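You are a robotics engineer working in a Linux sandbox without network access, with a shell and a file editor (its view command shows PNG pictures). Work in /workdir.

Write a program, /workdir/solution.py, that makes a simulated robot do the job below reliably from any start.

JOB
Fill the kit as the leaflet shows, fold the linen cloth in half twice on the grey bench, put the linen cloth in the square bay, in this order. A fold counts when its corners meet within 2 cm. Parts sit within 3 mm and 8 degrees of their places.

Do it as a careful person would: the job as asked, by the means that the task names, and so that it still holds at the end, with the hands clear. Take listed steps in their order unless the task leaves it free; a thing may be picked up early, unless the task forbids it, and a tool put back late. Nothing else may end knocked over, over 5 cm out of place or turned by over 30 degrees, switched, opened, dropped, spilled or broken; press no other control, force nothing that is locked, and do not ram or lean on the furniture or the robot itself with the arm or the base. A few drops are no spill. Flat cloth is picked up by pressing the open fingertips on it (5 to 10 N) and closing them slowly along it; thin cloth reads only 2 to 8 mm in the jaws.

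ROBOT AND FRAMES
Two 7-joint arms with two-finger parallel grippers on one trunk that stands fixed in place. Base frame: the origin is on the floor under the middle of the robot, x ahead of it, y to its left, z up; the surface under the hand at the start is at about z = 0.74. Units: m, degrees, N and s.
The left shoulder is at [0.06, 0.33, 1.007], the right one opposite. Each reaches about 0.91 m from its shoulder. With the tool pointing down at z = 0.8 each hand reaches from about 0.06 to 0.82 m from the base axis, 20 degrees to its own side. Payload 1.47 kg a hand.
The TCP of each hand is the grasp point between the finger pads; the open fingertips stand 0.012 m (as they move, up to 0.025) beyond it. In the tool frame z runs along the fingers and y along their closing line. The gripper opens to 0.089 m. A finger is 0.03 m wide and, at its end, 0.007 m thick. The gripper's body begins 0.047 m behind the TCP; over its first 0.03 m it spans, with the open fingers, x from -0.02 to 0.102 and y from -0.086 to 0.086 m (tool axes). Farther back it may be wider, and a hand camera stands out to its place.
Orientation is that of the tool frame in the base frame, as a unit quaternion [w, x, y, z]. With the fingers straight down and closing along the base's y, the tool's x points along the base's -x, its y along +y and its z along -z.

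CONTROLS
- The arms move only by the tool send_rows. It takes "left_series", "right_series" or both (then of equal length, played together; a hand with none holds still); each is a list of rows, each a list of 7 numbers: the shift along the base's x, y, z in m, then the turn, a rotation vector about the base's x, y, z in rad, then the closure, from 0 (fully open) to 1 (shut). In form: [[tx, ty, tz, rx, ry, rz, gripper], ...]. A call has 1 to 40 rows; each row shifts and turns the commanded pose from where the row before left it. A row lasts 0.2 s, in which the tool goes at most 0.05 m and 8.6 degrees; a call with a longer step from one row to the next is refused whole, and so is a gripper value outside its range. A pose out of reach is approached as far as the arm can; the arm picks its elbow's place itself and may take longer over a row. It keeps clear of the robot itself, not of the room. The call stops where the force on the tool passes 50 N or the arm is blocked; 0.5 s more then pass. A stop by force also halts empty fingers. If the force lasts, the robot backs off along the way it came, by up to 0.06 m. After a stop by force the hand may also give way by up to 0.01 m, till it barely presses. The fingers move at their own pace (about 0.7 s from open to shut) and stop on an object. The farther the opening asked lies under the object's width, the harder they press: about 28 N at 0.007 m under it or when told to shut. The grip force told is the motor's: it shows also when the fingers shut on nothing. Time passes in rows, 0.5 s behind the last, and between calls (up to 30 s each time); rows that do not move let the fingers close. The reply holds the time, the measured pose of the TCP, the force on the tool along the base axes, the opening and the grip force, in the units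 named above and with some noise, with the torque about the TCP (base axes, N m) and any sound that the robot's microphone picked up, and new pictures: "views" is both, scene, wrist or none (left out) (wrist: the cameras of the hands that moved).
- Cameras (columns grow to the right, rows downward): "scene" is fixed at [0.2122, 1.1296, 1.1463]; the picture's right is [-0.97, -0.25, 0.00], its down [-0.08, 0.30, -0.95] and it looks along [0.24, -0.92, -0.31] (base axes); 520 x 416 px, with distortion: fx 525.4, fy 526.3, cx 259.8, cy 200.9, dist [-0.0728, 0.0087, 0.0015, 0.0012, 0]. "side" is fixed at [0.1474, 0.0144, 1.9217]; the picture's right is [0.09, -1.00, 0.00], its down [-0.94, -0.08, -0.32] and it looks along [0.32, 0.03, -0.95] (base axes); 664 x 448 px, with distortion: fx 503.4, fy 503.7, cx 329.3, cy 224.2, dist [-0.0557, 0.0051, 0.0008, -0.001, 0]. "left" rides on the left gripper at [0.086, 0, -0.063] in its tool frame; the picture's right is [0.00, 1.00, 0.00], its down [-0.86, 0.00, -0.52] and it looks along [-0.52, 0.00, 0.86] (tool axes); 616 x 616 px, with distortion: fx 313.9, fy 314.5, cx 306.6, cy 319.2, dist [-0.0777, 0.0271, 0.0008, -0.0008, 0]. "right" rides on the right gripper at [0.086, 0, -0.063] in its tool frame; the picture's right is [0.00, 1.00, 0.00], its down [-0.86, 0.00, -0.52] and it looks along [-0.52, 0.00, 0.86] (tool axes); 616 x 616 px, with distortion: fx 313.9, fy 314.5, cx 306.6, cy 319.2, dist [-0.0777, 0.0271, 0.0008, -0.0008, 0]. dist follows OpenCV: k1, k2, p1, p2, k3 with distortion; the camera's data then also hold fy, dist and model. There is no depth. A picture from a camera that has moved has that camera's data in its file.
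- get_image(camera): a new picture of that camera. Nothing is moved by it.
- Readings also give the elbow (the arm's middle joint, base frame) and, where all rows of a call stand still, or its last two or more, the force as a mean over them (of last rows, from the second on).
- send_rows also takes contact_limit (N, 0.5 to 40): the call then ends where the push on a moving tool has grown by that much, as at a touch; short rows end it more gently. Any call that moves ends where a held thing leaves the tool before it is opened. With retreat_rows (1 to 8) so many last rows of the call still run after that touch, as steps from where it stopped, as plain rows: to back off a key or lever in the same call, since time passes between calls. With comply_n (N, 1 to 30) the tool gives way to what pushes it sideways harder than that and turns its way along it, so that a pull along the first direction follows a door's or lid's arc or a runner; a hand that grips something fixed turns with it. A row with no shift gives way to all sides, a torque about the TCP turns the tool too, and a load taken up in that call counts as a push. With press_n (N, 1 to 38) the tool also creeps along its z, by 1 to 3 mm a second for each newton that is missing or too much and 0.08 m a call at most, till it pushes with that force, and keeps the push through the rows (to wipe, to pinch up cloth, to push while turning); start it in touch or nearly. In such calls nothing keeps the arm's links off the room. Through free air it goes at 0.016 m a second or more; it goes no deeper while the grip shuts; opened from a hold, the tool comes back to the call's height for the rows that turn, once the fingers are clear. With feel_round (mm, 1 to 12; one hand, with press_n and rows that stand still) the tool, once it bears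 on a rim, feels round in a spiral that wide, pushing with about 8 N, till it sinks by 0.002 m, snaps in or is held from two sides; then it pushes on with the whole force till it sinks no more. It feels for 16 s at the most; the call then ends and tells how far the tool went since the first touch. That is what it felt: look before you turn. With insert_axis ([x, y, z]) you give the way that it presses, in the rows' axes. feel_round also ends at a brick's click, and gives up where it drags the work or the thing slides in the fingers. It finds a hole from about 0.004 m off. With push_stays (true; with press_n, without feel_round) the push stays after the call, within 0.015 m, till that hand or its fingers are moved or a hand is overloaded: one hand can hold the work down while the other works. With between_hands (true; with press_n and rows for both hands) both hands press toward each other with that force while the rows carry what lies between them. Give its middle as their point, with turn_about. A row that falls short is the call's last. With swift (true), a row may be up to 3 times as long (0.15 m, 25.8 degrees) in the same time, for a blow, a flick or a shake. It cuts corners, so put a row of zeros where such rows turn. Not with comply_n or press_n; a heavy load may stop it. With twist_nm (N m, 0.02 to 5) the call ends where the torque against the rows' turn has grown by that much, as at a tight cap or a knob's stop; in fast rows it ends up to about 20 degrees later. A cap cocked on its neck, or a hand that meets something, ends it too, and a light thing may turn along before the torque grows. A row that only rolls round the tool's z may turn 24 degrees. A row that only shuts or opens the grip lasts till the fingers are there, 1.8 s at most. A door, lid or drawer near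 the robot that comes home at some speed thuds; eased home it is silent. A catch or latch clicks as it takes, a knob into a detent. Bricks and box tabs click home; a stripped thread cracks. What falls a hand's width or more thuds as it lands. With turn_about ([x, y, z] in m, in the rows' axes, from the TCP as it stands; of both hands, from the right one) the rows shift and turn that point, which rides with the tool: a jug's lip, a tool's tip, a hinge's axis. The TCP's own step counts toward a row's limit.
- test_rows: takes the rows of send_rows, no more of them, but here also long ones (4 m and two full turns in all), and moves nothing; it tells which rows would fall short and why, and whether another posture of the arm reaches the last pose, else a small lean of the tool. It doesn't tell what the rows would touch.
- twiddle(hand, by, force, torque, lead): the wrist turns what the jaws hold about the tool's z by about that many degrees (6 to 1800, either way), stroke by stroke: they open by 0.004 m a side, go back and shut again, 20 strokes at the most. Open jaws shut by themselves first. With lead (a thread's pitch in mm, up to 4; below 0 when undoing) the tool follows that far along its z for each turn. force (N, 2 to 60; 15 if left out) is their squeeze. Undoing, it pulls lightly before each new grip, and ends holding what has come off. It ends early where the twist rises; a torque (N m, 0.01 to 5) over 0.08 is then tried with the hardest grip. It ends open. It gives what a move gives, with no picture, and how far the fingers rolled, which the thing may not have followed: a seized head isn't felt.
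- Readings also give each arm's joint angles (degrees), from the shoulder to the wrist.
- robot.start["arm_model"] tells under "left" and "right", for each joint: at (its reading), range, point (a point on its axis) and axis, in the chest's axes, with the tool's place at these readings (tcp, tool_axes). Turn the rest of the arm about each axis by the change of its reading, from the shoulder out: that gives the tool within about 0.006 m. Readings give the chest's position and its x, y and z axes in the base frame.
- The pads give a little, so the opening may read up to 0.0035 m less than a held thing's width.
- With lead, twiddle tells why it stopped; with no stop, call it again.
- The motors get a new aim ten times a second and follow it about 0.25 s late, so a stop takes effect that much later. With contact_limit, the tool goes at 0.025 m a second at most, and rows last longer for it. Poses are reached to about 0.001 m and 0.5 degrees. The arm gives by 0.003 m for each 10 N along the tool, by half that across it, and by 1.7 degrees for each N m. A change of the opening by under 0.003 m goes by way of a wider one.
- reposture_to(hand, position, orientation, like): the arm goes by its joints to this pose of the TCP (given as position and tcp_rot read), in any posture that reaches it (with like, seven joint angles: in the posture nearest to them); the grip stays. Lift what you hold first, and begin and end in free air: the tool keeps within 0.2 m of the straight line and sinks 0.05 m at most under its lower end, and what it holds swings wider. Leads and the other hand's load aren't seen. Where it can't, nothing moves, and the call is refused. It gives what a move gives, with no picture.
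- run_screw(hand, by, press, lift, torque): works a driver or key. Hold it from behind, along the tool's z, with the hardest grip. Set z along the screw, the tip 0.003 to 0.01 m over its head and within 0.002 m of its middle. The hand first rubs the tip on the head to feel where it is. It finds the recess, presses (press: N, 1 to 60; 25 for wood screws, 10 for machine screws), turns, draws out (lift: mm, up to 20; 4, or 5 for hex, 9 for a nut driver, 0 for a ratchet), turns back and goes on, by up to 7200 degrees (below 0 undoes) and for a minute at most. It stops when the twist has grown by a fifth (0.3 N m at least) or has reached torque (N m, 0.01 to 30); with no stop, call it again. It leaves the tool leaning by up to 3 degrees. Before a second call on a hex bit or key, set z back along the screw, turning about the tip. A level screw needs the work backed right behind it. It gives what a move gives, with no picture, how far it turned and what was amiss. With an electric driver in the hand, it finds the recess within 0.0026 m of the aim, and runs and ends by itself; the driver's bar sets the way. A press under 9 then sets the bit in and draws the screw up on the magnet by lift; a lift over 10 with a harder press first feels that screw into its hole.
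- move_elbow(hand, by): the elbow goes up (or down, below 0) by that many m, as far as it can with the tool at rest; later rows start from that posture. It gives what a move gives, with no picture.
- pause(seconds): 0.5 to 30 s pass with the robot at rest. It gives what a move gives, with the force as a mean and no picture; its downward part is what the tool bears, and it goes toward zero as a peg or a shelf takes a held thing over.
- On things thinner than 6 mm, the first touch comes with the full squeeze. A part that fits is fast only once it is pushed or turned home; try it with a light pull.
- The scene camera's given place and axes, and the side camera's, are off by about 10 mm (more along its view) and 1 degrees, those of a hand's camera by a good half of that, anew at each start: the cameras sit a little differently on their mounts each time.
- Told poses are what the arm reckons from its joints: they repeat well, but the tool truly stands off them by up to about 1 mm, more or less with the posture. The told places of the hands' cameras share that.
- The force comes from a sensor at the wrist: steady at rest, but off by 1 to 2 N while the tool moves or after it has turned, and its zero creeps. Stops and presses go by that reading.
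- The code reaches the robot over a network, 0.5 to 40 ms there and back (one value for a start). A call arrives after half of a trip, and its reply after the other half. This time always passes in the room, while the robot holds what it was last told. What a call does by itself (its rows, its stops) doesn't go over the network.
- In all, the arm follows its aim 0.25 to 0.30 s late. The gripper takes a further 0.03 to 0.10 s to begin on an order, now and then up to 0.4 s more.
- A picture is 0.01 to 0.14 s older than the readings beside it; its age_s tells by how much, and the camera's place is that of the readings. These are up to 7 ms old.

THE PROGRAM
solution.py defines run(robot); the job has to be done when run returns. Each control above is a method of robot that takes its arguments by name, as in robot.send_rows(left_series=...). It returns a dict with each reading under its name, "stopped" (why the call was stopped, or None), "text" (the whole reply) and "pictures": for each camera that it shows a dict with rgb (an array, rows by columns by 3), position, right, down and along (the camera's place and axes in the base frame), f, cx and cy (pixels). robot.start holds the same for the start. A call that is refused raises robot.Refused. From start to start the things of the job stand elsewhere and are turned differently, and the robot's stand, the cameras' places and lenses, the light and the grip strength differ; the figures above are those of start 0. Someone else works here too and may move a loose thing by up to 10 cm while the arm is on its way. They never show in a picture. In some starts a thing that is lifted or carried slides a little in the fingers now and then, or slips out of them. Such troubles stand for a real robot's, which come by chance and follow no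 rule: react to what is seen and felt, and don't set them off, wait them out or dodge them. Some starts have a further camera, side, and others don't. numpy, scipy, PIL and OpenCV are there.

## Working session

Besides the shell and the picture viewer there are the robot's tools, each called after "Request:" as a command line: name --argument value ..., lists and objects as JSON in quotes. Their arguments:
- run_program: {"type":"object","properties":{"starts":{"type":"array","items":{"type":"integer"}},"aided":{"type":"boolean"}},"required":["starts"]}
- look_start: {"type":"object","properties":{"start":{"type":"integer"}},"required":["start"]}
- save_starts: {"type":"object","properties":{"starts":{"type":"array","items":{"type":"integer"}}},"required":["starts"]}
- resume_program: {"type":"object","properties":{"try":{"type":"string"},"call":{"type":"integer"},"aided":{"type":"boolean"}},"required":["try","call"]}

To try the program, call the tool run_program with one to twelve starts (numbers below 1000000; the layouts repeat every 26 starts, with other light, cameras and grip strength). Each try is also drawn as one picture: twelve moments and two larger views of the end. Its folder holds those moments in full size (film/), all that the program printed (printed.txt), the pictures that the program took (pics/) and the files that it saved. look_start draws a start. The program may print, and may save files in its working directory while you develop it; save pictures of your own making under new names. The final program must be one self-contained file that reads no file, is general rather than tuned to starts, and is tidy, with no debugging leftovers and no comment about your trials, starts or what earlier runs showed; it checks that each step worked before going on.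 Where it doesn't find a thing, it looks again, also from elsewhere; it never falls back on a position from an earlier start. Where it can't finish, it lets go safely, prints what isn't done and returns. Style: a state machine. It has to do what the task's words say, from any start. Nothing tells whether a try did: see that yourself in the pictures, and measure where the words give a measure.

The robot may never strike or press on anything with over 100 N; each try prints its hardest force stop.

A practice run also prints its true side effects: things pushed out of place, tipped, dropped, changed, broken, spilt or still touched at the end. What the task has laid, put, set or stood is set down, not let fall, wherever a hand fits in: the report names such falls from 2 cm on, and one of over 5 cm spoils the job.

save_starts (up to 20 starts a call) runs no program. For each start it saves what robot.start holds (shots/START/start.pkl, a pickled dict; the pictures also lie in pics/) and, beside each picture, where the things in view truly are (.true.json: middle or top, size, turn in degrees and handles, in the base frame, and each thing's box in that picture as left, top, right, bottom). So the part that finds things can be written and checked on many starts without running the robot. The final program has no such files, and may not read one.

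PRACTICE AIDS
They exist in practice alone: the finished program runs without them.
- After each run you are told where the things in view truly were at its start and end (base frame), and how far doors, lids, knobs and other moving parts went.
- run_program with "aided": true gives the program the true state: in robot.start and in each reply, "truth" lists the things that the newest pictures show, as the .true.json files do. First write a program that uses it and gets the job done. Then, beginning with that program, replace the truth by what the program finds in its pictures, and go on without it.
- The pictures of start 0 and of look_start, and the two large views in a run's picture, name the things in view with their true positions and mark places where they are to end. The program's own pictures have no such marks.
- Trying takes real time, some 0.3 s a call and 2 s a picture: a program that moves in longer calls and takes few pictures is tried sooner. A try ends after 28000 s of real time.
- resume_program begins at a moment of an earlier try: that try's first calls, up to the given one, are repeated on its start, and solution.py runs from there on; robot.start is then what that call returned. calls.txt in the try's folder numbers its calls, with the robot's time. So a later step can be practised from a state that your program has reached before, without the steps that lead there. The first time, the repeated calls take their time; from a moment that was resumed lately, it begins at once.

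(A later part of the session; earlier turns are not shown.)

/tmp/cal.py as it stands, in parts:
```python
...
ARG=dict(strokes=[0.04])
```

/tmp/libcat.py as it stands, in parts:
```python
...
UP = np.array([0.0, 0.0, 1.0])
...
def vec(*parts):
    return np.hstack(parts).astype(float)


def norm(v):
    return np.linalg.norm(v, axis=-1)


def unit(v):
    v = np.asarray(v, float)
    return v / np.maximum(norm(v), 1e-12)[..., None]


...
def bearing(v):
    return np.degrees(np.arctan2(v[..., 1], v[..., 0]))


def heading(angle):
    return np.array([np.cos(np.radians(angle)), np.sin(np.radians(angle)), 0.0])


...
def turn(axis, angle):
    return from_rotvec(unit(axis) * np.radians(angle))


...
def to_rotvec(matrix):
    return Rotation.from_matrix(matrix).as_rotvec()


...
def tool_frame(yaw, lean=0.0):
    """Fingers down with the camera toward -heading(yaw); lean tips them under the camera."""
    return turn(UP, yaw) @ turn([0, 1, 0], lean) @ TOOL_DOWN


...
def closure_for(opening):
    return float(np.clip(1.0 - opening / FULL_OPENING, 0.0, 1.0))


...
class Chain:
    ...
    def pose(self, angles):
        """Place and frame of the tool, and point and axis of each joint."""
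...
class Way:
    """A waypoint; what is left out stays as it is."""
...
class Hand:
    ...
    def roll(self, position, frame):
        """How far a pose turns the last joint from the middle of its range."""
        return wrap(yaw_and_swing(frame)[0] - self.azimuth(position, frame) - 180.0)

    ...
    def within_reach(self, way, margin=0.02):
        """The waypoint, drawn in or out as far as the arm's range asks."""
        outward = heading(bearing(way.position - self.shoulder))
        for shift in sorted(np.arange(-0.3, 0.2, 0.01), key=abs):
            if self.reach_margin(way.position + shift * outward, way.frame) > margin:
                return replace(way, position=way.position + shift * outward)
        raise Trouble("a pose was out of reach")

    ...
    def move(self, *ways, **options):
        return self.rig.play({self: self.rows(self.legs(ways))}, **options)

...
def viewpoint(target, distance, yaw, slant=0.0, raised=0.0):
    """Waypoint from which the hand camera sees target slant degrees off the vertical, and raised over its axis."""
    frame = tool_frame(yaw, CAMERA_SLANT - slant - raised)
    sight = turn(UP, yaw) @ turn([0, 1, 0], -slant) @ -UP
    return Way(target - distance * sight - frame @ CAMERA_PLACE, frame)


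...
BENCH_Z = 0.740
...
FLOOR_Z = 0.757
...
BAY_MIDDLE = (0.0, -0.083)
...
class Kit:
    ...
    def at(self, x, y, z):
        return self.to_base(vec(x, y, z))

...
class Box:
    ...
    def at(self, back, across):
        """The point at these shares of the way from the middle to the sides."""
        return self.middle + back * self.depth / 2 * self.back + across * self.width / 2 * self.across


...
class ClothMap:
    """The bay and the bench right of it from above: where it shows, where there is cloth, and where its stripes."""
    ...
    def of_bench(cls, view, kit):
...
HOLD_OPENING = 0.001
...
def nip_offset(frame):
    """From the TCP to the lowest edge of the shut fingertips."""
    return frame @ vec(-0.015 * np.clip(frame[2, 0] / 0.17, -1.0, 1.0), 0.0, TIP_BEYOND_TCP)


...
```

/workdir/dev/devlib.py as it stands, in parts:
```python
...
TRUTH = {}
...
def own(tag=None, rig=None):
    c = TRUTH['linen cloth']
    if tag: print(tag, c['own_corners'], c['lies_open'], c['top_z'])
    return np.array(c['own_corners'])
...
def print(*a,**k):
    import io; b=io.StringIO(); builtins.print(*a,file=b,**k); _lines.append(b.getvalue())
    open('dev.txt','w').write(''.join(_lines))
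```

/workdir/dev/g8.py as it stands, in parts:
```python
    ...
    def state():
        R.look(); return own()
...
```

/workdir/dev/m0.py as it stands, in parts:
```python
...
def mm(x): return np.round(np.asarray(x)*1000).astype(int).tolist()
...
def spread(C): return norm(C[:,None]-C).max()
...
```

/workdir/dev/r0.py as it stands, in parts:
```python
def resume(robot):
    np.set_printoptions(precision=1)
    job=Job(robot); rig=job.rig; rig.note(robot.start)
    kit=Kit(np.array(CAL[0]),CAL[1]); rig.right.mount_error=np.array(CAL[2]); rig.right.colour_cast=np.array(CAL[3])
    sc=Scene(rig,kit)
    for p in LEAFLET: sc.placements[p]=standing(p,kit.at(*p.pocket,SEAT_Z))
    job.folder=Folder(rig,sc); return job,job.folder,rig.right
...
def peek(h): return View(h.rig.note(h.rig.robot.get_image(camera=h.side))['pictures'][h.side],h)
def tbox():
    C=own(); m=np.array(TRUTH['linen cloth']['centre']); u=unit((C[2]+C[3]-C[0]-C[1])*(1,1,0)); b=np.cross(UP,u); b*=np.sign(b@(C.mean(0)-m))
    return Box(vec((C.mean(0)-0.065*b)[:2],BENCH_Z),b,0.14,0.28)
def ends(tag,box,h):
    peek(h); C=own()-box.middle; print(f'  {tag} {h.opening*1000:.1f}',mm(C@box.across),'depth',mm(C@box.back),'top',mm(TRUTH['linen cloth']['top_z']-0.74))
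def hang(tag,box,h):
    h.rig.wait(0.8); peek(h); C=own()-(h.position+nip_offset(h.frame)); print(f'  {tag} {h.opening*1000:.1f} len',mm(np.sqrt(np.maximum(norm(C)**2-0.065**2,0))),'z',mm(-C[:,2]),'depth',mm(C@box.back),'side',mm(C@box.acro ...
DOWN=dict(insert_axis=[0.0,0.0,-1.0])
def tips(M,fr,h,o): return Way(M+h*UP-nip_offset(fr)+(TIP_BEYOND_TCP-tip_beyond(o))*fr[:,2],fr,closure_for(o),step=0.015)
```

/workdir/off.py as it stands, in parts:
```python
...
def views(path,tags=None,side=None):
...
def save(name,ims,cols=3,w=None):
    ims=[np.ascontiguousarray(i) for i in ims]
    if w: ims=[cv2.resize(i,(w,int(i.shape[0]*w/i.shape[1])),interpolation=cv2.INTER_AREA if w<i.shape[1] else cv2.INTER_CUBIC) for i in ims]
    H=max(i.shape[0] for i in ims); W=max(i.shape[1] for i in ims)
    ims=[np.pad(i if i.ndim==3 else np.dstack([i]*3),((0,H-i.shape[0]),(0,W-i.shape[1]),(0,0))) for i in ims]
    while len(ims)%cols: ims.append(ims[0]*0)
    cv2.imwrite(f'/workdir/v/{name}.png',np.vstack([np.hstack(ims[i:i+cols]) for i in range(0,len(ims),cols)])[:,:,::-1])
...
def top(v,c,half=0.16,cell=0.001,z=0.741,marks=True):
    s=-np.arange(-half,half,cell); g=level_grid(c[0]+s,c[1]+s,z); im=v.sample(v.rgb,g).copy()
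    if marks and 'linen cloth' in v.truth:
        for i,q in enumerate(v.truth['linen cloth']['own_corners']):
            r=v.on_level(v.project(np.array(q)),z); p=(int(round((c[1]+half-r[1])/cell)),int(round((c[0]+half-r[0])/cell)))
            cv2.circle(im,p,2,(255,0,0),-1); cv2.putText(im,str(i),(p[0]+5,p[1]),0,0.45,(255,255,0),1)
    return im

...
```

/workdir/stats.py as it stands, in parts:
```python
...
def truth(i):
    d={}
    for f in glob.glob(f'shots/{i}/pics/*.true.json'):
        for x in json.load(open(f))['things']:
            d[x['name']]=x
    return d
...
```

View /workdir/v/a.png

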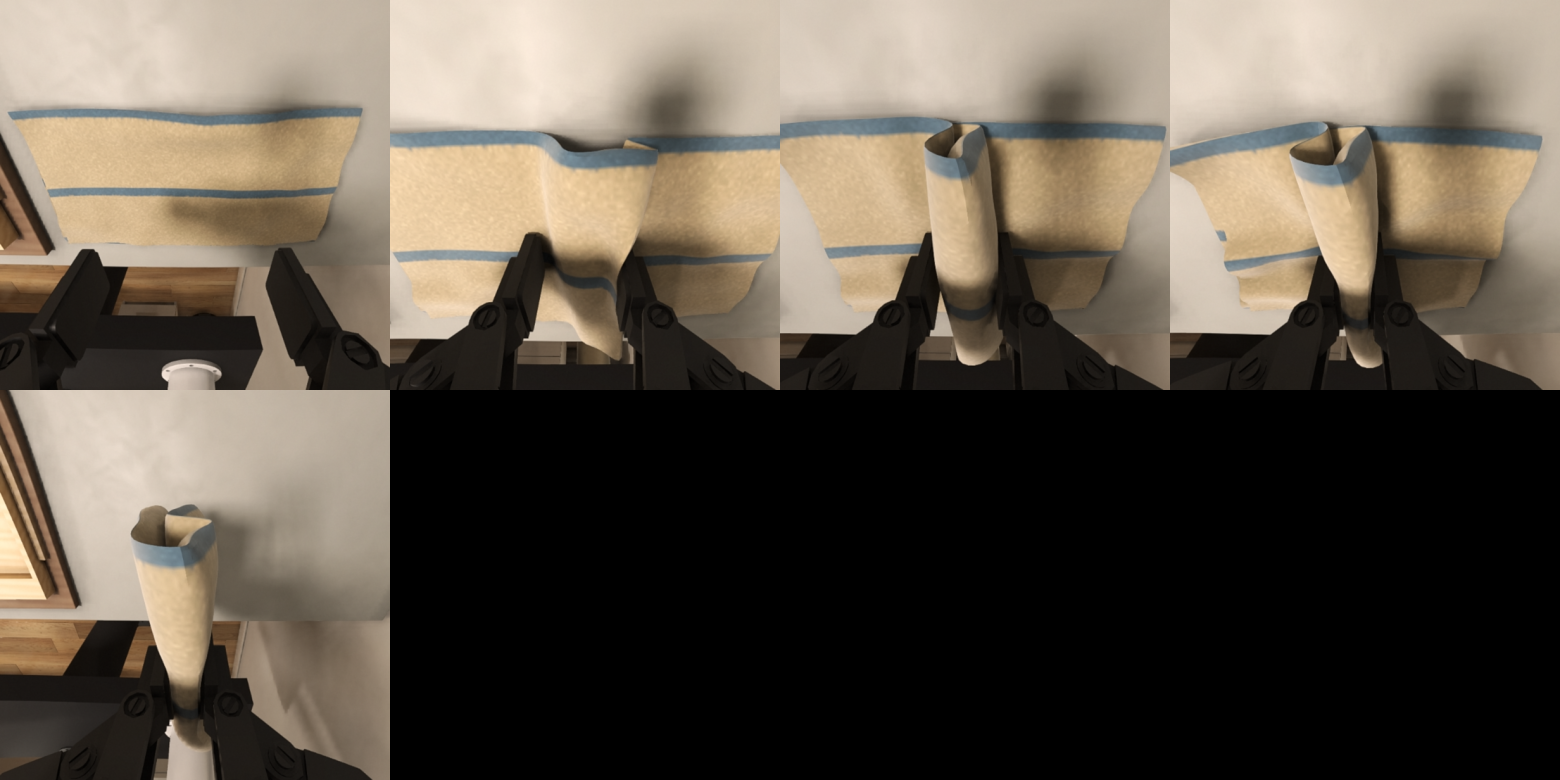

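```bash
cd /workdir && for n in 068 069 070 071 072 073 074; do echo == $n; grep -v -e '^  !' -e '^CAL' -e area -e '^\[\[' -e ' start \[' -e ' held \[' runs/${n}_start0/dev.txt | tr -s ' ' | cut -c1-120; done
```

```text
== 068
fold2 0.26 0.761 z [8, 9, 0, 0] 01:5 02:14 03:12 12:11 13:16 23:20
stow5 0.045 0.0 {}
 pinpush 6.0 z 3.1
 held 0.23 0.771 z [12, 11, 0, 0] 01:11 02:16 03:15 12:12 13:23 23:19
 hang 0.18 0.828 z [9, 8, 0, 0] 01:13 02:15 03:15 12:14 13:25 23:18
 down 2.5 0.24 0.791 z [28, 27, 17, 20] 01:14 02:19 03:16 12:23 13:27 23:13
bay 0.26 0.785 z [28, 27, 17, 18] 01:14 02:19 03:15 12:20 13:25 23:13
 bay [[-40, -152, 29], [-47, -140, 28], [-55, -156, 18], [-44, -163, 19]]
== 069
fold1 0.5 0.754 z [2, 1, 2, 0] 01:8 02:268 03:271 12:275 13:278 23:4
 flat [-133, -140, 135, 138] depth [65, 61, 64, 64] top 14
 grab 4.0 z 1.7
 held 0.36 0.781 z [3, 3, 2, 2] 01:2 02:202 03:209 12:201 13:209 23:9
 hang 0.1 0.939 z [67, 70, 65, 55] 01:6 02:23 03:16 12:29 13:21 23:19
 down 3.5 0.25 0.779 z [8, 9, 0, 0] 01:2 02:12 03:16 12:12 13:17 23:22
fold2 0.27 0.761 z [8, 9, 0, 0] 01:2 02:12 03:16 12:12 13:17 23:22
 final [138, 137, 130, 150] depth [-65, -64, -67, -57] top 21
== 070
fold1 0.5 0.754 z [2, 1, 2, 0] 01:8 02:268 03:271 12:275 13:278 23:4
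 flat [-133, -140, 135, 138] depth [65, 61, 65, 65] top 14
 grab 5.5 z 4.8
 held 0.38 0.782 z [4, 6, 1, 1] 01:8 02:189 03:202 12:182 13:195 23:14
 hang 0.11 0.933 z [67, 80, 72, 60] 01:14 02:26 03:15 12:31 13:26 23:19
 down 2.7 0.23 0.778 z [8, 9, 0, 0] 01:10 02:23 03:14 12:16 13:20 23:31
fold2 0.25 0.769 z [7, 8, 0, 0] 01:10 02:24 03:14 12:16 13:20 23:31
 final [136, 126, 115, 141] depth [-65, -65, -72, -54] top 29
== 071
fold2 0.27 0.761 z [8, 9, 0, 0] 01:2 02:12 03:16 12:12 13:17 23:22
stow6 0.06 {'dz': 0.0033, 'stop': 0.035}
 pinpush 3.5 z 3.8
 held 0.21 0.776 z [10, 9, 0, 0] 01:13 02:14 03:18 12:12 13:28 23:24
 hang 0.1 0.937 z [64, 89, 38, 54] 01:27 02:44 03:25 12:65 13:44 23:21
 down 3.2 0.22 0.795 z [30, 28, 17, 20] 01:22 02:20 03:11 12:38 13:26 23:13
TROUBLE a pose was out of reach
== 072
stow4 0 0.085 0.055 10 0.13 0.0
 grab 4.0 z 2.7
 held 0.16 0.778 z [8, 9, 0, 4] 01:5 02:9 03:18 12:9 13:21 23:22
 hang 3.5 0.12 0.9 z [107, 112, 97, 120] 01:6 02:14 03:17 12:17 13:16 23:28
 down 0.14 0.797 z [25, 27, 17, 24] 01:7 02:9 03:22 12:12 13:27 23:22
 rel down [ 0. 6. -6. -1.] [-4. -5. 3. 7.]
 open 0.22 0.786 z [23, 23, 17, 17] 01:11 02:12 03:22 12:13 13:33 23:27
bay 0.23 0.787 z [22, 22, 17, 17] 01:10 02:11 03:22 12:12 13:33 23:27
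 bay [[-47, -151, 23], [-56, -146, 23], [-46, -141, 18], [-27, -160, 18]]
 rel end [-2. 2. 0. 0.] [ -1. -11. 3. 10.]
== 073
 free 0.25 0.776 z [7, 8, 0, 0] 01:2 02:12 03:16 12:13 13:15 23:23
 again 4.0 0.25 0.776 z [8, 9, 0, 0] 01:2 02:12 03:15 12:12 13:17 23:22
 hang 0.19 0.831 z [4, 5, 0, 0] 01:2 02:11 03:14 12:11 13:14 23:23
 down 2.7 0.23 0.804 z [24, 25, 17, 17] 01:3 02:10 03:14 12:9 13:16 23:19
TROUBLE a pose was out of reach
== 074
 free 0.25 0.776 z [7, 8, 0, 0] 01:2 02:12 03:15 12:12 13:15 23:22
 again 4.0 0.25 0.776 z [8, 9, 0, 0] 01:3 02:12 03:16 12:12 13:17 23:22
 hang 0.08 0.964 z [83, 90, 87, 76] 01:9 02:25 03:10 12:31 13:19 23:23
 down 2.7 0.24 0.802 z [26, 27, 17, 17] 01:5 02:15 03:12 12:13 13:16 23:20
bay 0.26 0.779 z [26, 27, 17, 17] 01:5 02:15 03:12 12:13 13:16 23:20
 bay [[59, -149, 27], [54, -149, 28], [49, -155, 18], [66, -144, 18]]
```

```bash
cd /workdir && cat > dev/r1.py <<'E'
def gather(R,box,strokes,snap=0.03,force=9.0,shift=0.0,log=False,op=0.088,hold=0.0):
    fr=min([tool_frame(bearing(box.back)+s) for s in (0,180)],key=lambda f:abs(R.roll(box.middle,f))); M=box.middle+shift*box.back
    R.move(Way(vec(R.position[:2],max(R.position[2],0.85))),Way(M+0.1*UP,fr,closure_for(op)),tips(M,fr,0.006,op))
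    for o in strokes:
        R.move(Way(rows=8),Way(closure=closure_for(o),rows=int((op-o)/0.003)),Way(rows=2),press_n=force,**DOWN)
        if log: ends('gathered',box,R)
        R.move(Way(R.position+0.012*UP,rows=2),Way(R.position+0.012*UP,closure=closure_for(op),rows=4),tips(M,fr,0.006,op))
    R.move(Way(rows=8),Way(closure=closure_for(snap),rows=int((op-snap)/0.003)),Way(rows=2),press_n=force,**DOWN)
    if log: ends('gathered',box,R)
    R.move(Way(closure=closure_for(hold)),Way(rows=3),press_n=force,**DOWN); ends('shut',box,R)
    R.move(Way(R.position+0.08*UP,step=0.015),Way(R.position+0.15*UP,step=0.02)); hang('hang',box,R)
def nways(R,end,back,path,ridge=None,step=0.015):
    ways=[]
    for d,h,t in path:
        fr=min([tool_frame(bearing(back)+s) for s in (90,-90)],key=lambda f:norm(to_rotvec(f@R.frame.T))) if ridge is None else tool_frame(ridge)
        f=turn(np.cross(back,UP),t)@fr; ways.append(Way(end+d*back+h*UP-nip_offset(f),f,step=step))
    return ways
def rel(tag,h,back,shot=True):
    if shot: peek(h)
    C=own(); D=C-C.mean(0); print(f'  {tag} {h.opening*1000:.1f} S{spread(C)*1000:.0f} back',mm(D@back),'side',mm(D@np.cross(back,UP)),'z',mm(C[:,2]-0.741),'top',mm(TRUTH['linen cloth']['top_z']-0.74),TRUTH['linen cloth']['lies_open'])
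def laydown(F,R,L,tilt=35,low=0.012,endx=0.0):
    back=heading(F.kit.yaw-90); end=F.kit.at(endx,-0.30,BENCH_Z); run=0.21
    w=nways(R,end,back,[(run+0.02,L+0.07,tilt),(run,L+0.02,tilt),(run*.75,L*.8,tilt),(run*.5,L*.57,tilt),(run*.25,L*.33,tilt),(0,low,tilt)])
    R.move(w[0],Way(rows=4),*w[1:]); rel('down',R,back)
    p=w[-1].position-0.07*w[-1].frame[:,2]
    R.move(Way(closure=closure_for(0.035),rows=6),Way(rows=2),Way(p,step=0.008),Way(p+0.05*UP))
    R.move(R.within_reach(viewpoint(end+0.04*back,0.22,-180,10,12))); R.move(Way(closure=0.0),Way(rows=2)); rel('free',R,back); F.back=back
    return ClothMap.of_bench(peek(R),F.kit)
def ostow(F,R,m,inset=0.03,op=0.04,high=0.06,force=8,tilt=25):
    box=m.box(F.back); C=own().mean(0); s=np.sign((C-box.middle)@box.across); O=box.at(-1,-s); back=unit(box.at(1,s)-O); N=O+inset*back
    print('  box',mm([box.depth,box.width]))
    fr=min([tool_frame(bearing(back)+a) for a in (90,-90)],key=lambda f:abs(R.roll(N,f)))
    R.move(Way(N+0.1*UP,fr,closure_for(op)),tips(N,fr,0.016,op))
    R.move(Way(rows=10),Way(closure=closure_for(HOLD_OPENING),rows=int(op/0.003)),Way(rows=3),press_n=force,**DOWN); rel('held',R,F.back)
    k=F.kit; to=k.at(*BAY_MIDDLE,FLOOR_Z); bk=unit(heading(k.yaw-90)+np.sign(back[0])*heading(k.yaw)); end=to-(0.099-inset-0.012)*bk
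    R.move(Way(R.position+0.04*UP-0.02*back,step=0.01),Way(R.position+0.2*UP,step=0.02),Way(rows=3)); rel('hang',R,F.back)
    w=nways(R,end,bk,[(0.2,0.22,0),(0.2,0.17,10),(0.15,0.13,tilt),(0.09,0.08,tilt),(0.04,0.04,tilt),(0,0.012,tilt)])
    R.move(w[0],Way(rows=4),*w[1:]); rel('down',R,F.back)
    p=w[-1].position-0.06*w[-1].frame[:,2]
    R.move(Way(closure=closure_for(0.03),rows=6),Way(rows=2),Way(p,step=0.008),Way(p+0.05*UP))
    R.move(R.within_reach(viewpoint(to,0.22,-180,10,12))); R.move(Way(closure=0.0),Way(rows=2)); rel('bay',R,F.back)
@guarded
def run(robot):
    job,F,R=resume(robot); peek(R); box=tbox(); ends('flat',box,R); gather(R,box,**ARG)
    m=laydown(F,R,0.09); 
    if STOW is not None: ostow(F,R,m,**STOW)
E
./rs 075_start9 dev/r1.py "ARG=dict(strokes=[0.04]);STOW={}"
```

```text
(no output)
```

Request:
resume_program --try "075_start9" --call 155 --aided true

```text
start 9: the program ran to its end; ended at 385 s after 24 calls; force stops 0; side effects: linen is still touched; picture: runs/077_start9/film.png
truly, at the start (base frame, m): green gel jar middle [0.651, 0.492, 0.754], turned 44.0 degrees; blue gel jar middle [0.413, 0.466, 0.754], turned -13.0 degrees; pink gel jar middle [0.481, 0.483, 0.754], turned -7.0 degrees; purple gel jar middle [0.57, 0.443, 0.754], turned -101.0 degrees; beige gel jar middle [0.49, 0.396, 0.766], turned 14.0 degrees; ring mould middle [0.457, 0.261, 0.763], turned -83.0 degrees; mixing beaker middle [0.661, 0.248, 0.772], turned 88.0 degrees; gloss bottle middle [0.402, 0.246, 0.779], turned 158.0 degrees; yellow tint bottle middle [0.717, 0.451, 0.775], turned 44.0 degrees; red tint bottle middle [0.743, 0.387, 0.787], turned -98.0 degrees; small resin bottle middle [0.529, 0.298, 0.799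], turned -138.0 degrees; linen cloth middle [0.578, -0.391, 0.759], its own corners [[0.606, -0.505, 0.741], [0.592, -0.412, 0.741], [0.563, -0.293, 0.741], [0.476, -0.424, 0.741]], 26% lying open; grey bench top [0.785, 0.155, 0.74], turned -90.0 degrees; square bay top [0.562, -0.056, 0.757], turned -90.0 degrees; class kit middle [0.562, 0.027, 0.762], turned -90.0 degrees; kit board middle [0.68, 0.125, 0.75], turned -90.0 degrees
truly, at the end (base frame, m): green gel jar middle [0.651, 0.492, 0.754], turned 44.0 degrees; blue gel jar middle [0.413, 0.466, 0.754], turned -13.0 degrees; pink gel jar middle [0.481, 0.483, 0.754], turned -7.0 degrees; purple gel jar middle [0.57, 0.443, 0.754], turned -101.0 degrees; beige gel jar middle [0.49, 0.396, 0.766], turned 14.0 degrees; ring mould middle [0.457, 0.261, 0.763], turned -83.0 degrees; mixing beaker middle [0.661, 0.248, 0.772], turned 88.0 degrees; gloss bottle middle [0.402, 0.246, 0.779], turned 158.0 degrees; yellow tint bottle middle [0.717, 0.451, 0.775], turned 44.0 degrees; red tint bottle middle [0.743, 0.387, 0.787], turned -98.0 degrees; small resin bottle middle [0.529, 0.298, 0.799], turned -138.0 degrees; linen cloth middle [0.543, -0.082, 0.766], its own corners [[0.486, -0.158, 0.779], [0.484, -0.149, 0.776], [0.474, -0.128, 0.768], [0.481, -0.142, 0.763]], 26% lying open; square bay top [0.562, -0.056, 0.757], turned -90.0 degrees; class kit middle [0.562, 0.027, 0.762], turned -90.0 degrees; kit board middle [0.68, 0.125, 0.75], turned -90.0 degrees; class kit leaflet middle [0.844, 0.125, 0.885], turned -90.0 degrees
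```

```bash
cd /workdir && ./ex; ./sh 4 390 3:
```

```text
runs/077_start9/
  flat 88.8 [-137, -138, 136, 140] depth [67, 63, 66, 64] top 14
  shut 12.0 [-83, -82, 75, 80] depth [60, 57, 54, 57] top 44
  hang 11.6 len [93, 89, 77, 87] z [96, 95, 79, 94] depth [60, 56, 60, 54] side [-4, -5, 21, 5]
  down 11.2 S22 back [6, 6, -15, 4] side [4, -2, 4, -6] z [2, 3, 0, 0] top 44 0.21
  free 88.8 S22 back [5, 6, -15, 3] side [4, -1, 4, -6] z [2, 3, 0, 0] top 20 0.25
  box [150, 147]
  held 2.4 S21 back [5, 5, -15, 4] side [5, 0, 2, -8] z [2, 3, 0, 0] top 26 0.25
  hang 2.4 S31 back [11, 10, -19, -1] side [-3, 1, 1, 2] z [32, 40, 39, 42] top 207 0.1
  ! 385.3 ['right hand out of reach, approached as far as the arm can: row 38 (row 38: the arm is stretched; short by 0.005 m and 0.0 degrees)']
k (most recent call last):
  File "solution.py", line 2252, in g
    try: f(robot)
         ~^^^^^^^
  File "solution.py", line 2314, in run
    if STOW is not None: ostow(F,R,m,**STOW)
                         ~~~~~^^^^^^^^^^^^^^
  File "solution.py", line 2306, in ostow
    R.move(w[0],Way(rows=4),*w[1:]); rel('down',R,F.back)
    ~~~~~~^^^^^^^^^^^^^^^^^^^^^^^^^
  File "solution.py", line 271, in move
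    return self.rig.play({self: self.rows(self.legs(ways))}, **options)
           ~~~~~~~~~~~~~^^^^^^^^^^^^^^^^^^^^^^^^^^^^^^^^^^^^^^^^^^^^^^^
  File "solution.py", line 352, in play
    raise Trouble(reply["stopped"] or "a pose was out of reach")
<run_path>.Trouble: a pose was out of reach

08:40:20
```

View /workdir/v/a.png

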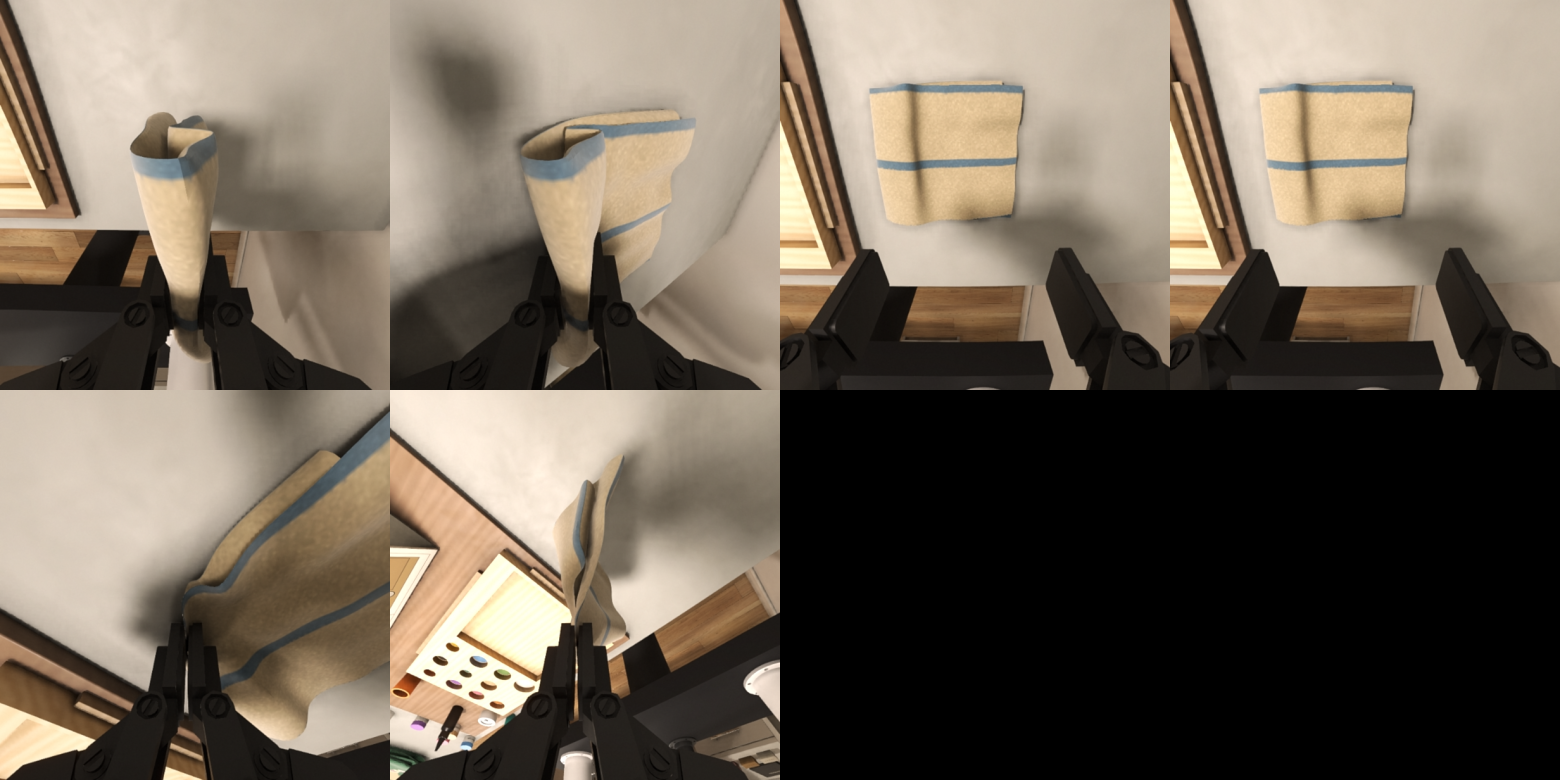

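```bash
cd /workdir && ./rs 075_start9 dev/r1.py "ARG=dict(strokes=[0.04],snap=0.022,hold=0.018);STOW=dict(tilt=10,op=0.05,inset=0.035)"
```

```text
(no output)
```

Request:
resume_program --try "075_start9" --call 155 --aided true

```text
start 9: the program ran to its end; ended at 346 s after 9 calls; force stops 0; side effects: none; picture: runs/078_start9/film.png
truly, at the start (base frame, m): green gel jar middle [0.651, 0.492, 0.754], turned 44.0 degrees; blue gel jar middle [0.413, 0.466, 0.754], turned -13.0 degrees; pink gel jar middle [0.481, 0.483, 0.754], turned -7.0 degrees; purple gel jar middle [0.57, 0.443, 0.754], turned -101.0 degrees; beige gel jar middle [0.49, 0.396, 0.766], turned 14.0 degrees; ring mould middle [0.457, 0.261, 0.763], turned -83.0 degrees; mixing beaker middle [0.661, 0.248, 0.772], turned 88.0 degrees; gloss bottle middle [0.402, 0.246, 0.779], turned 158.0 degrees; yellow tint bottle middle [0.717, 0.451, 0.775], turned 44.0 degrees; red tint bottle middle [0.743, 0.387, 0.787], turned -98.0 degrees; small resin bottle middle [0.529, 0.298, 0.799], turned -138.0 degrees; linen cloth middle [0.578, -0.391, 0.759], its own corners [[0.606, -0.505, 0.741], [0.592, -0.412, 0.741], [0.563, -0.293, 0.741], [0.476, -0.424, 0.741]], 26% lying open; grey bench top [0.785, 0.155, 0.74], turned -90.0 degrees; square bay top [0.562, -0.056, 0.757], turned -90.0 degrees; class kit middle [0.562, 0.027, 0.762], turned -90.0 degrees; kit board middle [0.68, 0.125, 0.75], turned -90.0 degrees
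truly, at the end (base frame, m): green gel jar middle [0.651, 0.492, 0.754], turned 44.0 degrees; blue gel jar middle [0.413, 0.466, 0.754], turned -13.0 degrees; pink gel jar middle [0.481, 0.483, 0.754], turned -7.0 degrees; purple gel jar middle [0.57, 0.443, 0.754], turned -101.0 degrees; beige gel jar middle [0.49, 0.396, 0.766], turned 14.0 degrees; ring mould middle [0.457, 0.261, 0.763], turned -83.0 degrees; mixing beaker middle [0.661, 0.248, 0.772], turned 88.0 degrees; gloss bottle middle [0.402, 0.246, 0.779], turned 158.0 degrees; yellow tint bottle middle [0.717, 0.451, 0.775], turned 44.0 degrees; red tint bottle middle [0.743, 0.387, 0.787], turned -98.0 degrees; small resin bottle middle [0.529, 0.298, 0.799], turned -138.0 degrees; linen cloth middle [0.495, -0.335, 0.746], its own corners [[0.436, -0.418, 0.743], [0.439, -0.417, 0.743], [0.439, -0.243, 0.742], [0.441, -0.233, 0.741]], 31% lying open; square bay top [0.562, -0.056, 0.757], turned -90.0 degrees; class kit middle [0.562, 0.027, 0.762], turned -90.0 degrees
```

```bash
cd /workdir && ./ex; ./sh 4 390 2:
```

```text
runs/078_start9/
  flat 88.8 [-137, -138, 136, 140] depth [67, 63, 66, 64] top 14
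  shut 18.0 [-86, -85, 82, 91] depth [58, 55, 52, 52] top 41
  ! 346.2 ['stopped in row 6 (right hand): the held thing left the tool; the commanded pose is now the measured one']
                                          ~~~~~~^^^^^^^^^^^^^
  File "solution.py", line 2279, in gather
    R.move(Way(R.position+0.08*UP,step=0.015),Way(R.position+0.15*UP,step=0.02)); hang('hang',box,R)
    ~~~~~~^^^^^^^^^^^^^^^^^^^^^^^^^^^^^^^^^^^^^^^^^^^^^^^^^^^^^^^^^^^^^^^^^^^^^^
  File "solution.py", line 271, in move
    return self.rig.play({self: self.rows(self.legs(ways))}, **options)
           ~~~~~~~~~~~~~^^^^^^^^^^^^^^^^^^^^^^^^^^^^^^^^^^^^^^^^^^^^^^^
  File "solution.py", line 352, in play
    raise Trouble(reply["stopped"] or "a pose was out of reach")
<run_path>.Trouble: stopped in row 6 (right hand): the held thing left the tool; the commanded pose is now the measured one

08:42:11
```

View /workdir/v/a.png

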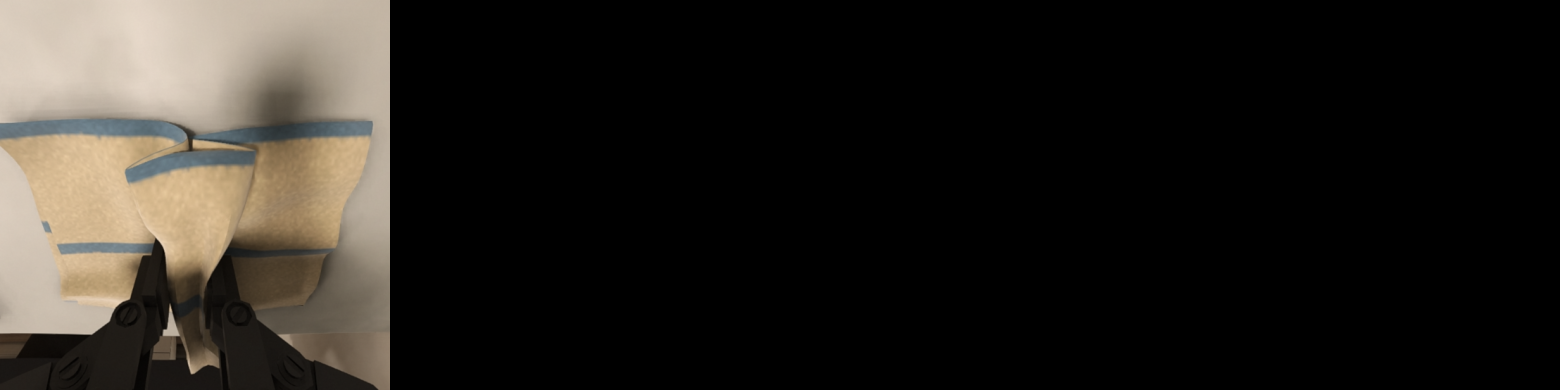

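```bash
cd /workdir && head -12 runs/075_start13/dev.txt | cut -c1-330; cat > /tmp/a.py <<'E'
from off import *
V=views('075_start13'); r=V[0].rig
m=r.state['arm_model']['right']; ch=r.right.chain
np.set_printoptions(precision=3)
at,fr,P,A=ch.pose(np.zeros(7)); print('zero',at); print(np.hstack([P,A])); print(ch.limits)
for v in V[3:12]:
    s=v.rig.state; q=np.array(s['right_joint angles']); at,fr,P,A=ch.pose(q)
    print(v.tag,s['t'],q,'elb',s['right_elbow'],'wr',P[5],'L',s['left_joint angles'],s['left_position'])
E
./py /tmp/a.py; ls runs/075_start13/ runs/075_start13/film | tr '\n' ' '
```

```text
CAL ([0.51221, 0.17759], 0.024, [0.00153, 0.00252, -0.00284, 0.00623, -0.00668, -0.00181], [-0.015, -0.046])
FIND_CLOTH: the cloth lies at the edge of the pictures
  a0.27 212x143 f0.64 S0.80/c3:2 S0.77/c0:10 p0.61/c2:41 p0.33/c1:56
48 open_cloth
  ! 66.5 ['the right forearm leant on something, up to 41 N', 'hardest press of base, trunk or arm so far: 40 N', 'stopped in row 6 (right hand): the arm was blocked (forearm on something outside); the commanded pose is now the measured one']
OPEN_CLOTH: stopped in row 6 (right hand): the arm was blocked (forearm on something outside); the commanded pose is now the measured one
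66 recover_cloth
  ! 68.1 ['hardest press of base, trunk or arm so far: 40 N']
  ! 69.0 ['left hand out of reach, approached as far as the arm can: row 2 (row 2: the arm would meet the other arm; short by 0.018 m and 0.0 degrees)', 'hardest press of base, trunk or arm so far: 40 N']
RECOVER_CLOTH: a pose was out of reach
69 recover_cloth
  ! 70.6 ['hardest press of base, trunk or arm so far: 40 N']
zero [-0.041 -0.33   1.889]
[[ 0.06  -0.33   1.007  0.     0.     1.   ]
 [ 0.06  -0.33   1.007 -0.     1.     0.   ]
 [ 0.06  -0.33   1.3    0.     0.     1.   ]
 [ 0.113 -0.33   1.3   -0.     1.    -0.   ]
 [ 0.035 -0.33   1.643 -0.     0.     1.   ]
 [ 0.035 -0.33   1.643 -0.     1.    -0.   ]
 [-0.041 -0.33   1.74   0.    -0.     1.   ]]
[[-175. -116. -175.   -3. -175.  -95. -175.]
 [ 175.  118.  175.  181.  175.  178.  175.]]
sight_right 22.5 [56.  44.6 -5.1 59.7 -2.4 74.7 82.7] elb [0.2, -0.131, 1.1791] wr [0.415 0.147 1.17 ] L [-31.2, -26.3, 1.4, 126.8, 0.5, 79.4, -30.0] [0.3597, 0.5, 1.0596]
find_cloth 28.6 [ 15.7   8.7   0.1 104.3  -4.2  66.9  87.4] elb [0.1532, -0.3038, 1.2888] wr [ 0.485 -0.209  1.226] L [-31.2, -26.3, 1.4, 126.8, 0.5, 79.4, -30.0] [0.3597, 0.5001, 1.0596]
find_cloth 33.0 [ 10.9   5.7   3.8 109.   -1.7  60.9  15.4] elb [0.1391, -0.3112, 1.293] wr [ 0.471 -0.223  1.221] L [-31.2, -26.3, 1.4, 126.8, 0.5, 79.4, -30.0] [0.3597, 0.5, 1.0596]
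find_cloth 36.6 [  6.1   7.2   7.  106.8   2.9  63.8 -58.1] elb [0.147, -0.3141, 1.291] wr [ 0.483 -0.235  1.223] L [-31.2, -26.3, 1.4, 126.8, 0.5, 79.4, -30.0] [0.3597, 0.5, 1.0596]
find_cloth 40.3 [ -7.  -11.3  20.2 126.6   8.1  62.1 -60.8] elb [0.0529, -0.311, 1.304] wr [ 0.388 -0.24   1.224] L [-31.2, -26.3, 1.4, 126.8, 0.5, 79.4, -30.0] [0.3597, 0.5, 1.0596]
find_cloth 43.9 [-13.  -12.9  27.3 127.7   5.9  60.1  11. ] elb [0.046, -0.302, 1.3027] wr [ 0.38  -0.229  1.222] L [-31.2, -26.3, 1.4, 126.8, 0.5, 79.4, -30.0] [0.3597, 0.5, 1.0596]
find_cloth 47.6 [-23.5 -11.6  38.6 124.5   3.7  64.2  82.8] elb [0.056, -0.293, 1.3019] wr [ 0.39  -0.215  1.226] L [-31.2, -26.3, 1.4, 126.8, 0.5, 79.4, -30.0] [0.3597, 0.5, 1.0596]
open_cloth 63.7 [-24.9  17.9  32.7 118.8 -13.3  47.  -61.2] elb [0.192, -0.3601, 1.2721] wr [ 0.487 -0.295  1.093] L [34.0, 44.4, 42.9, 90.0, -69.2, 58.9, 99.4] [0.4017, -0.2399, 0.8499]
runs/075_start13/: calls.txt dev.txt film film.png log.pkl pics printed.txt solution.py  runs/075_start13/film: 00_0s.png 01_14s.png 02_28s.png 03_38s.png 04_52s.png 05_64s.png 06_69s.png 07_81s.png 08_92s.png 09_104s.png 10_117s.png 11_124s.png 
```

View /workdir/runs/075_start13/film.png

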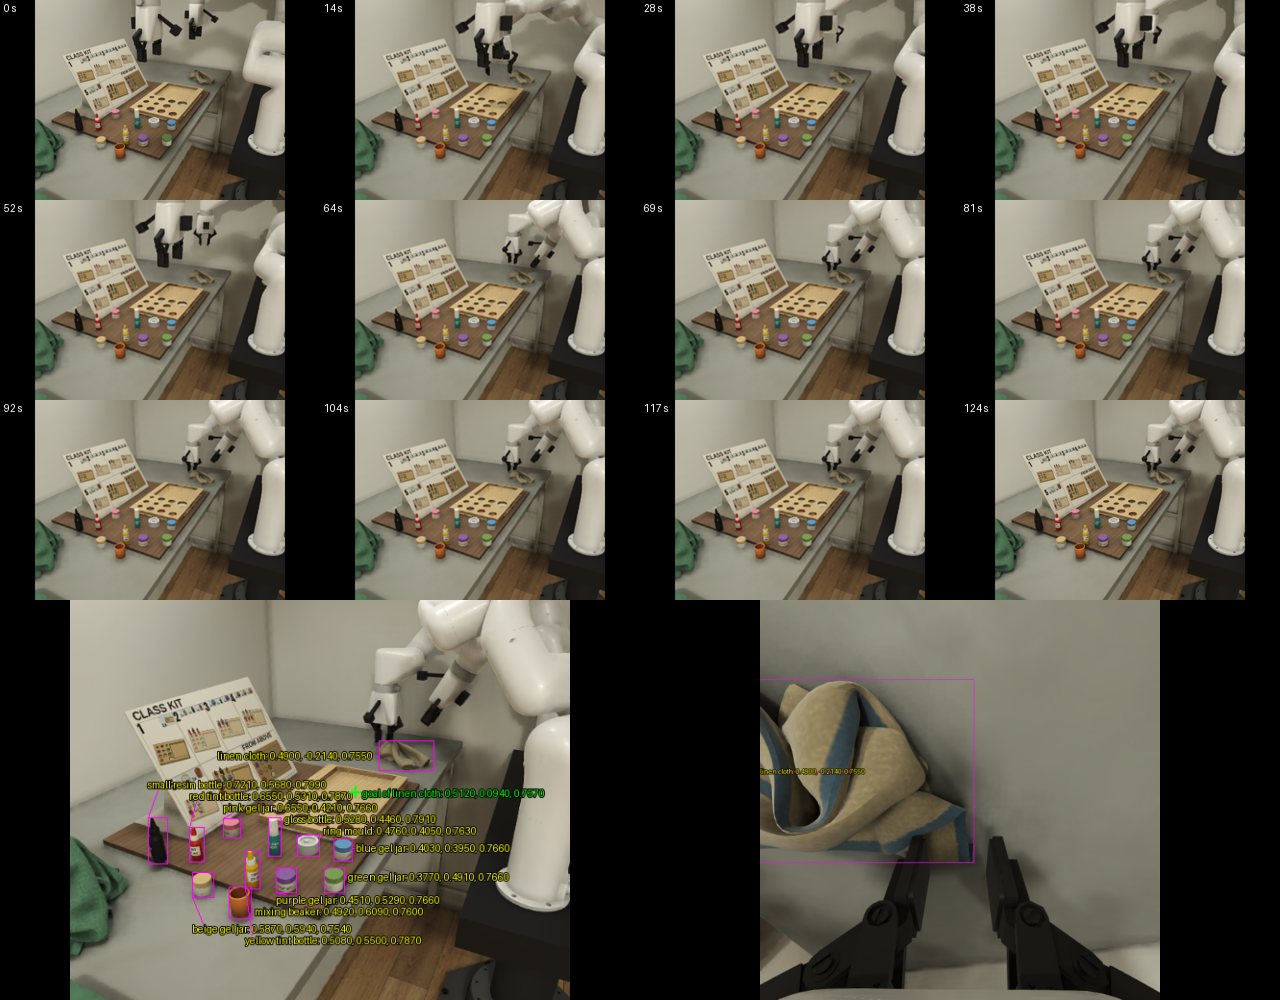

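```bash
cd /workdir && for s in 6 22 0 2; do echo "== $s"; grep -v -e ^CAL -e '^  !' runs/075_start$s/dev.txt | cut -c1-130 | head -24; done; cat > /tmp/a.py <<'E'
from off import *
ims=[]
for run in ('075_start6','075_start22'):
    V=[v for v in views(run) if v.tag=='find_cloth']
    for v in V[1::3][:8]:
        if 'linen cloth' in v.truth: ims.append(top(v,np.array(v.truth['linen cloth']['centre']),0.21,0.0011))
save('a',ims,4)
E
./py /tmp/a.py
```

```text
== 6
FIND_CLOTH: the cloth lies at the edge of the pictures
  a0.27 189x151 f0.69 S0.83/c3:1 p0.47/c0:2 p0.29/c2:82 S0.21/c1:57
47 open_cloth
   c2.7 b-168 n6 180,0,42>180,0,42 0,0,0>0,0,0 [3.2, 2.0]
FIND_CLOTH: the cloth lies at the edge of the pictures
  a0.32 137x252 f0.68 S0.94/c0:2 p0.68/c3:10 p0.63/c1:73 p0.18/c3:62
141 open_cloth
   c3.9 b-180 n6 180,30,42>180,15,42 0,0,0>0,0,0 [2.0, 2.0]
  a0.66 224x269 f0.80 p0.90/c2:3 p0.86/c1:1 p0.61/c3:24 S0.54/c3:3
209 open_cloth
   c2.5 b-180 n6 180,15,42>180,15,42 0,0,0>0,0,0 [8.4, 3.2]
  a0.82 246x273 f0.89 p0.93/c2:3 p0.88/c1:2 p0.74/c3:23 p0.40/c0:6
293 open_cloth
   c2.4 b-180 n6 180,0,15>180,15,30 0,0,0>0,0,0 [2.0, 2.7]
  a0.97 273x273 f0.95 skew 10 true 3 err [2, 14, 25, 2] gap [1, 2, 17, 3]
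374 square_cloth
  a0.96 276x275 f0.93 skew -16 true -13 err [6, 14, 19, 4] gap [1, 4, 15, 5]
413 fold_once
   c0.3 b-180 n6 0,0,-15>0,0,-15 0,0,0>0,0,0 [2.0, 2.0]
472 give_up
Not done
END 472
== 22
  a0.28 206x152 f0.65 S0.93/c0:3 S0.85/c3:2 p0.65/c2:62 p0.49/c1:44
34 open_cloth
  a0.31 237x148 f0.64 S0.86/c0:3 S0.85/c3:2 p0.70/c0:47 p0.67/c2:66
60 open_cloth
  a0.33 262x145 f0.63 S0.80/c3:2 p0.78/c0:60 p0.65/c2:66 S0.53/c0:7
96 open_cloth
  a0.33 263x143 f0.63 S0.84/c3:2 p0.74/c0:61 p0.62/c2:67 S0.50/c0:4
129 open_cloth
129 drape_cloth
   c0.0 b180 n6 0,0,0>0,0,0 [2.0]
  a0.84 278x274 f0.81 S0.89/c0:2 p0.17/c3:34
184 open_cloth
184 drape_cloth
   c0.0 b180 n6 0,0,0>0,0,0 [1.6]
  a0.36 355x127 f0.58 S0.82/c0:3 p0.59/c3:89 p0.28/c0:51
236 open_cloth
236 drape_cloth
   c0.0 b180 n6 0,0,0>0,0,0 [2.3]
  a0.29 346x105 f0.59 p0.59/c2:12 p0.59/c1:2 p0.47/c0:21 S0.44/c0:5
287 open_cloth
287 drape_cloth
   c0.0 b180 n6 0,0,0>0,0,0 [7.5]
  a0.31 327x109 f0.63 S0.81/c0:3 p0.70/c3:108 p0.65/c2:59 p0.61/c2:17
341 open_cloth
== 0
  a0.22 209x130 f0.59 S0.80/c0:2 S0.79/c3:1 p0.69/c2:63 p0.34/c2:29
36 open_cloth
OPEN_CLOTH: the cloth is not in the fingers
63 recover_cloth
RECOVER_CLOTH: a pose was out of reach
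66 recover_cloth
RECOVER_CLOTH: a pose was out of reach
68 recover_cloth
RECOVER_CLOTH: a pose was out of reach
70 recover_cloth
RECOVER_CLOTH: a pose was out of reach
73 recover_cloth
RECOVER_CLOTH: a pose was out of reach
75 recover_cloth
RECOVER_CLOTH: a pose was out of reach
78 recover_cloth
RECOVER_CLOTH: a pose was out of reach
80 recover_cloth
RECOVER_CLOTH: a pose was out of reach
82 recover_cloth
RECOVER_CLOTH: a pose was out of reach
85 recover_cloth
RECOVER_CLOTH: a pose was out of reach
87 recover_cloth
== 2
  a0.26 123x230 f0.66 S0.89/c3:2 S0.88/c0:2 p0.62/c2:29 p0.35/c2:46
36 open_cloth
   c2.0 b12 n9 180,0,15>180,0,15 0,-15,15>0,-15,15 [1.7, 2.1]
  a0.99 274x284 f0.92 skew 12 true 14 err [17, 8, 5, 10] gap [4, 6, 1, 11]
103 square_cloth
SQUARE_CLOTH: a pose was out of reach
114 recover_cloth
  a0.98 272x285 f0.92 skew 14 true 16 err [17, 8, 4, 11] gap [4, 6, 1, 12]
138 fold_once
   c1.5 b24 n9 180,0,0>180,0,0 0,0,0>0,0,0 [2.1, 2.3]
  a0.52 139x285 f0.97 along [-12, -14] back [7, -1] z [0, 7, 0, 0]
204 fold_twice
  packet 154x159 [2.7] 3.6 SPREAD 19 back [97, 81, 85, 87] side [-89, -83, -91, -84] z [0, 8, 0, 1]
  bay False 163x146 f0.81 [-93, -59] [69, 89] FINAL 51 x [64, 46, 57, 54] y [85, 85, 36, 83] z [1, 8, 1, 1]
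END 262
```

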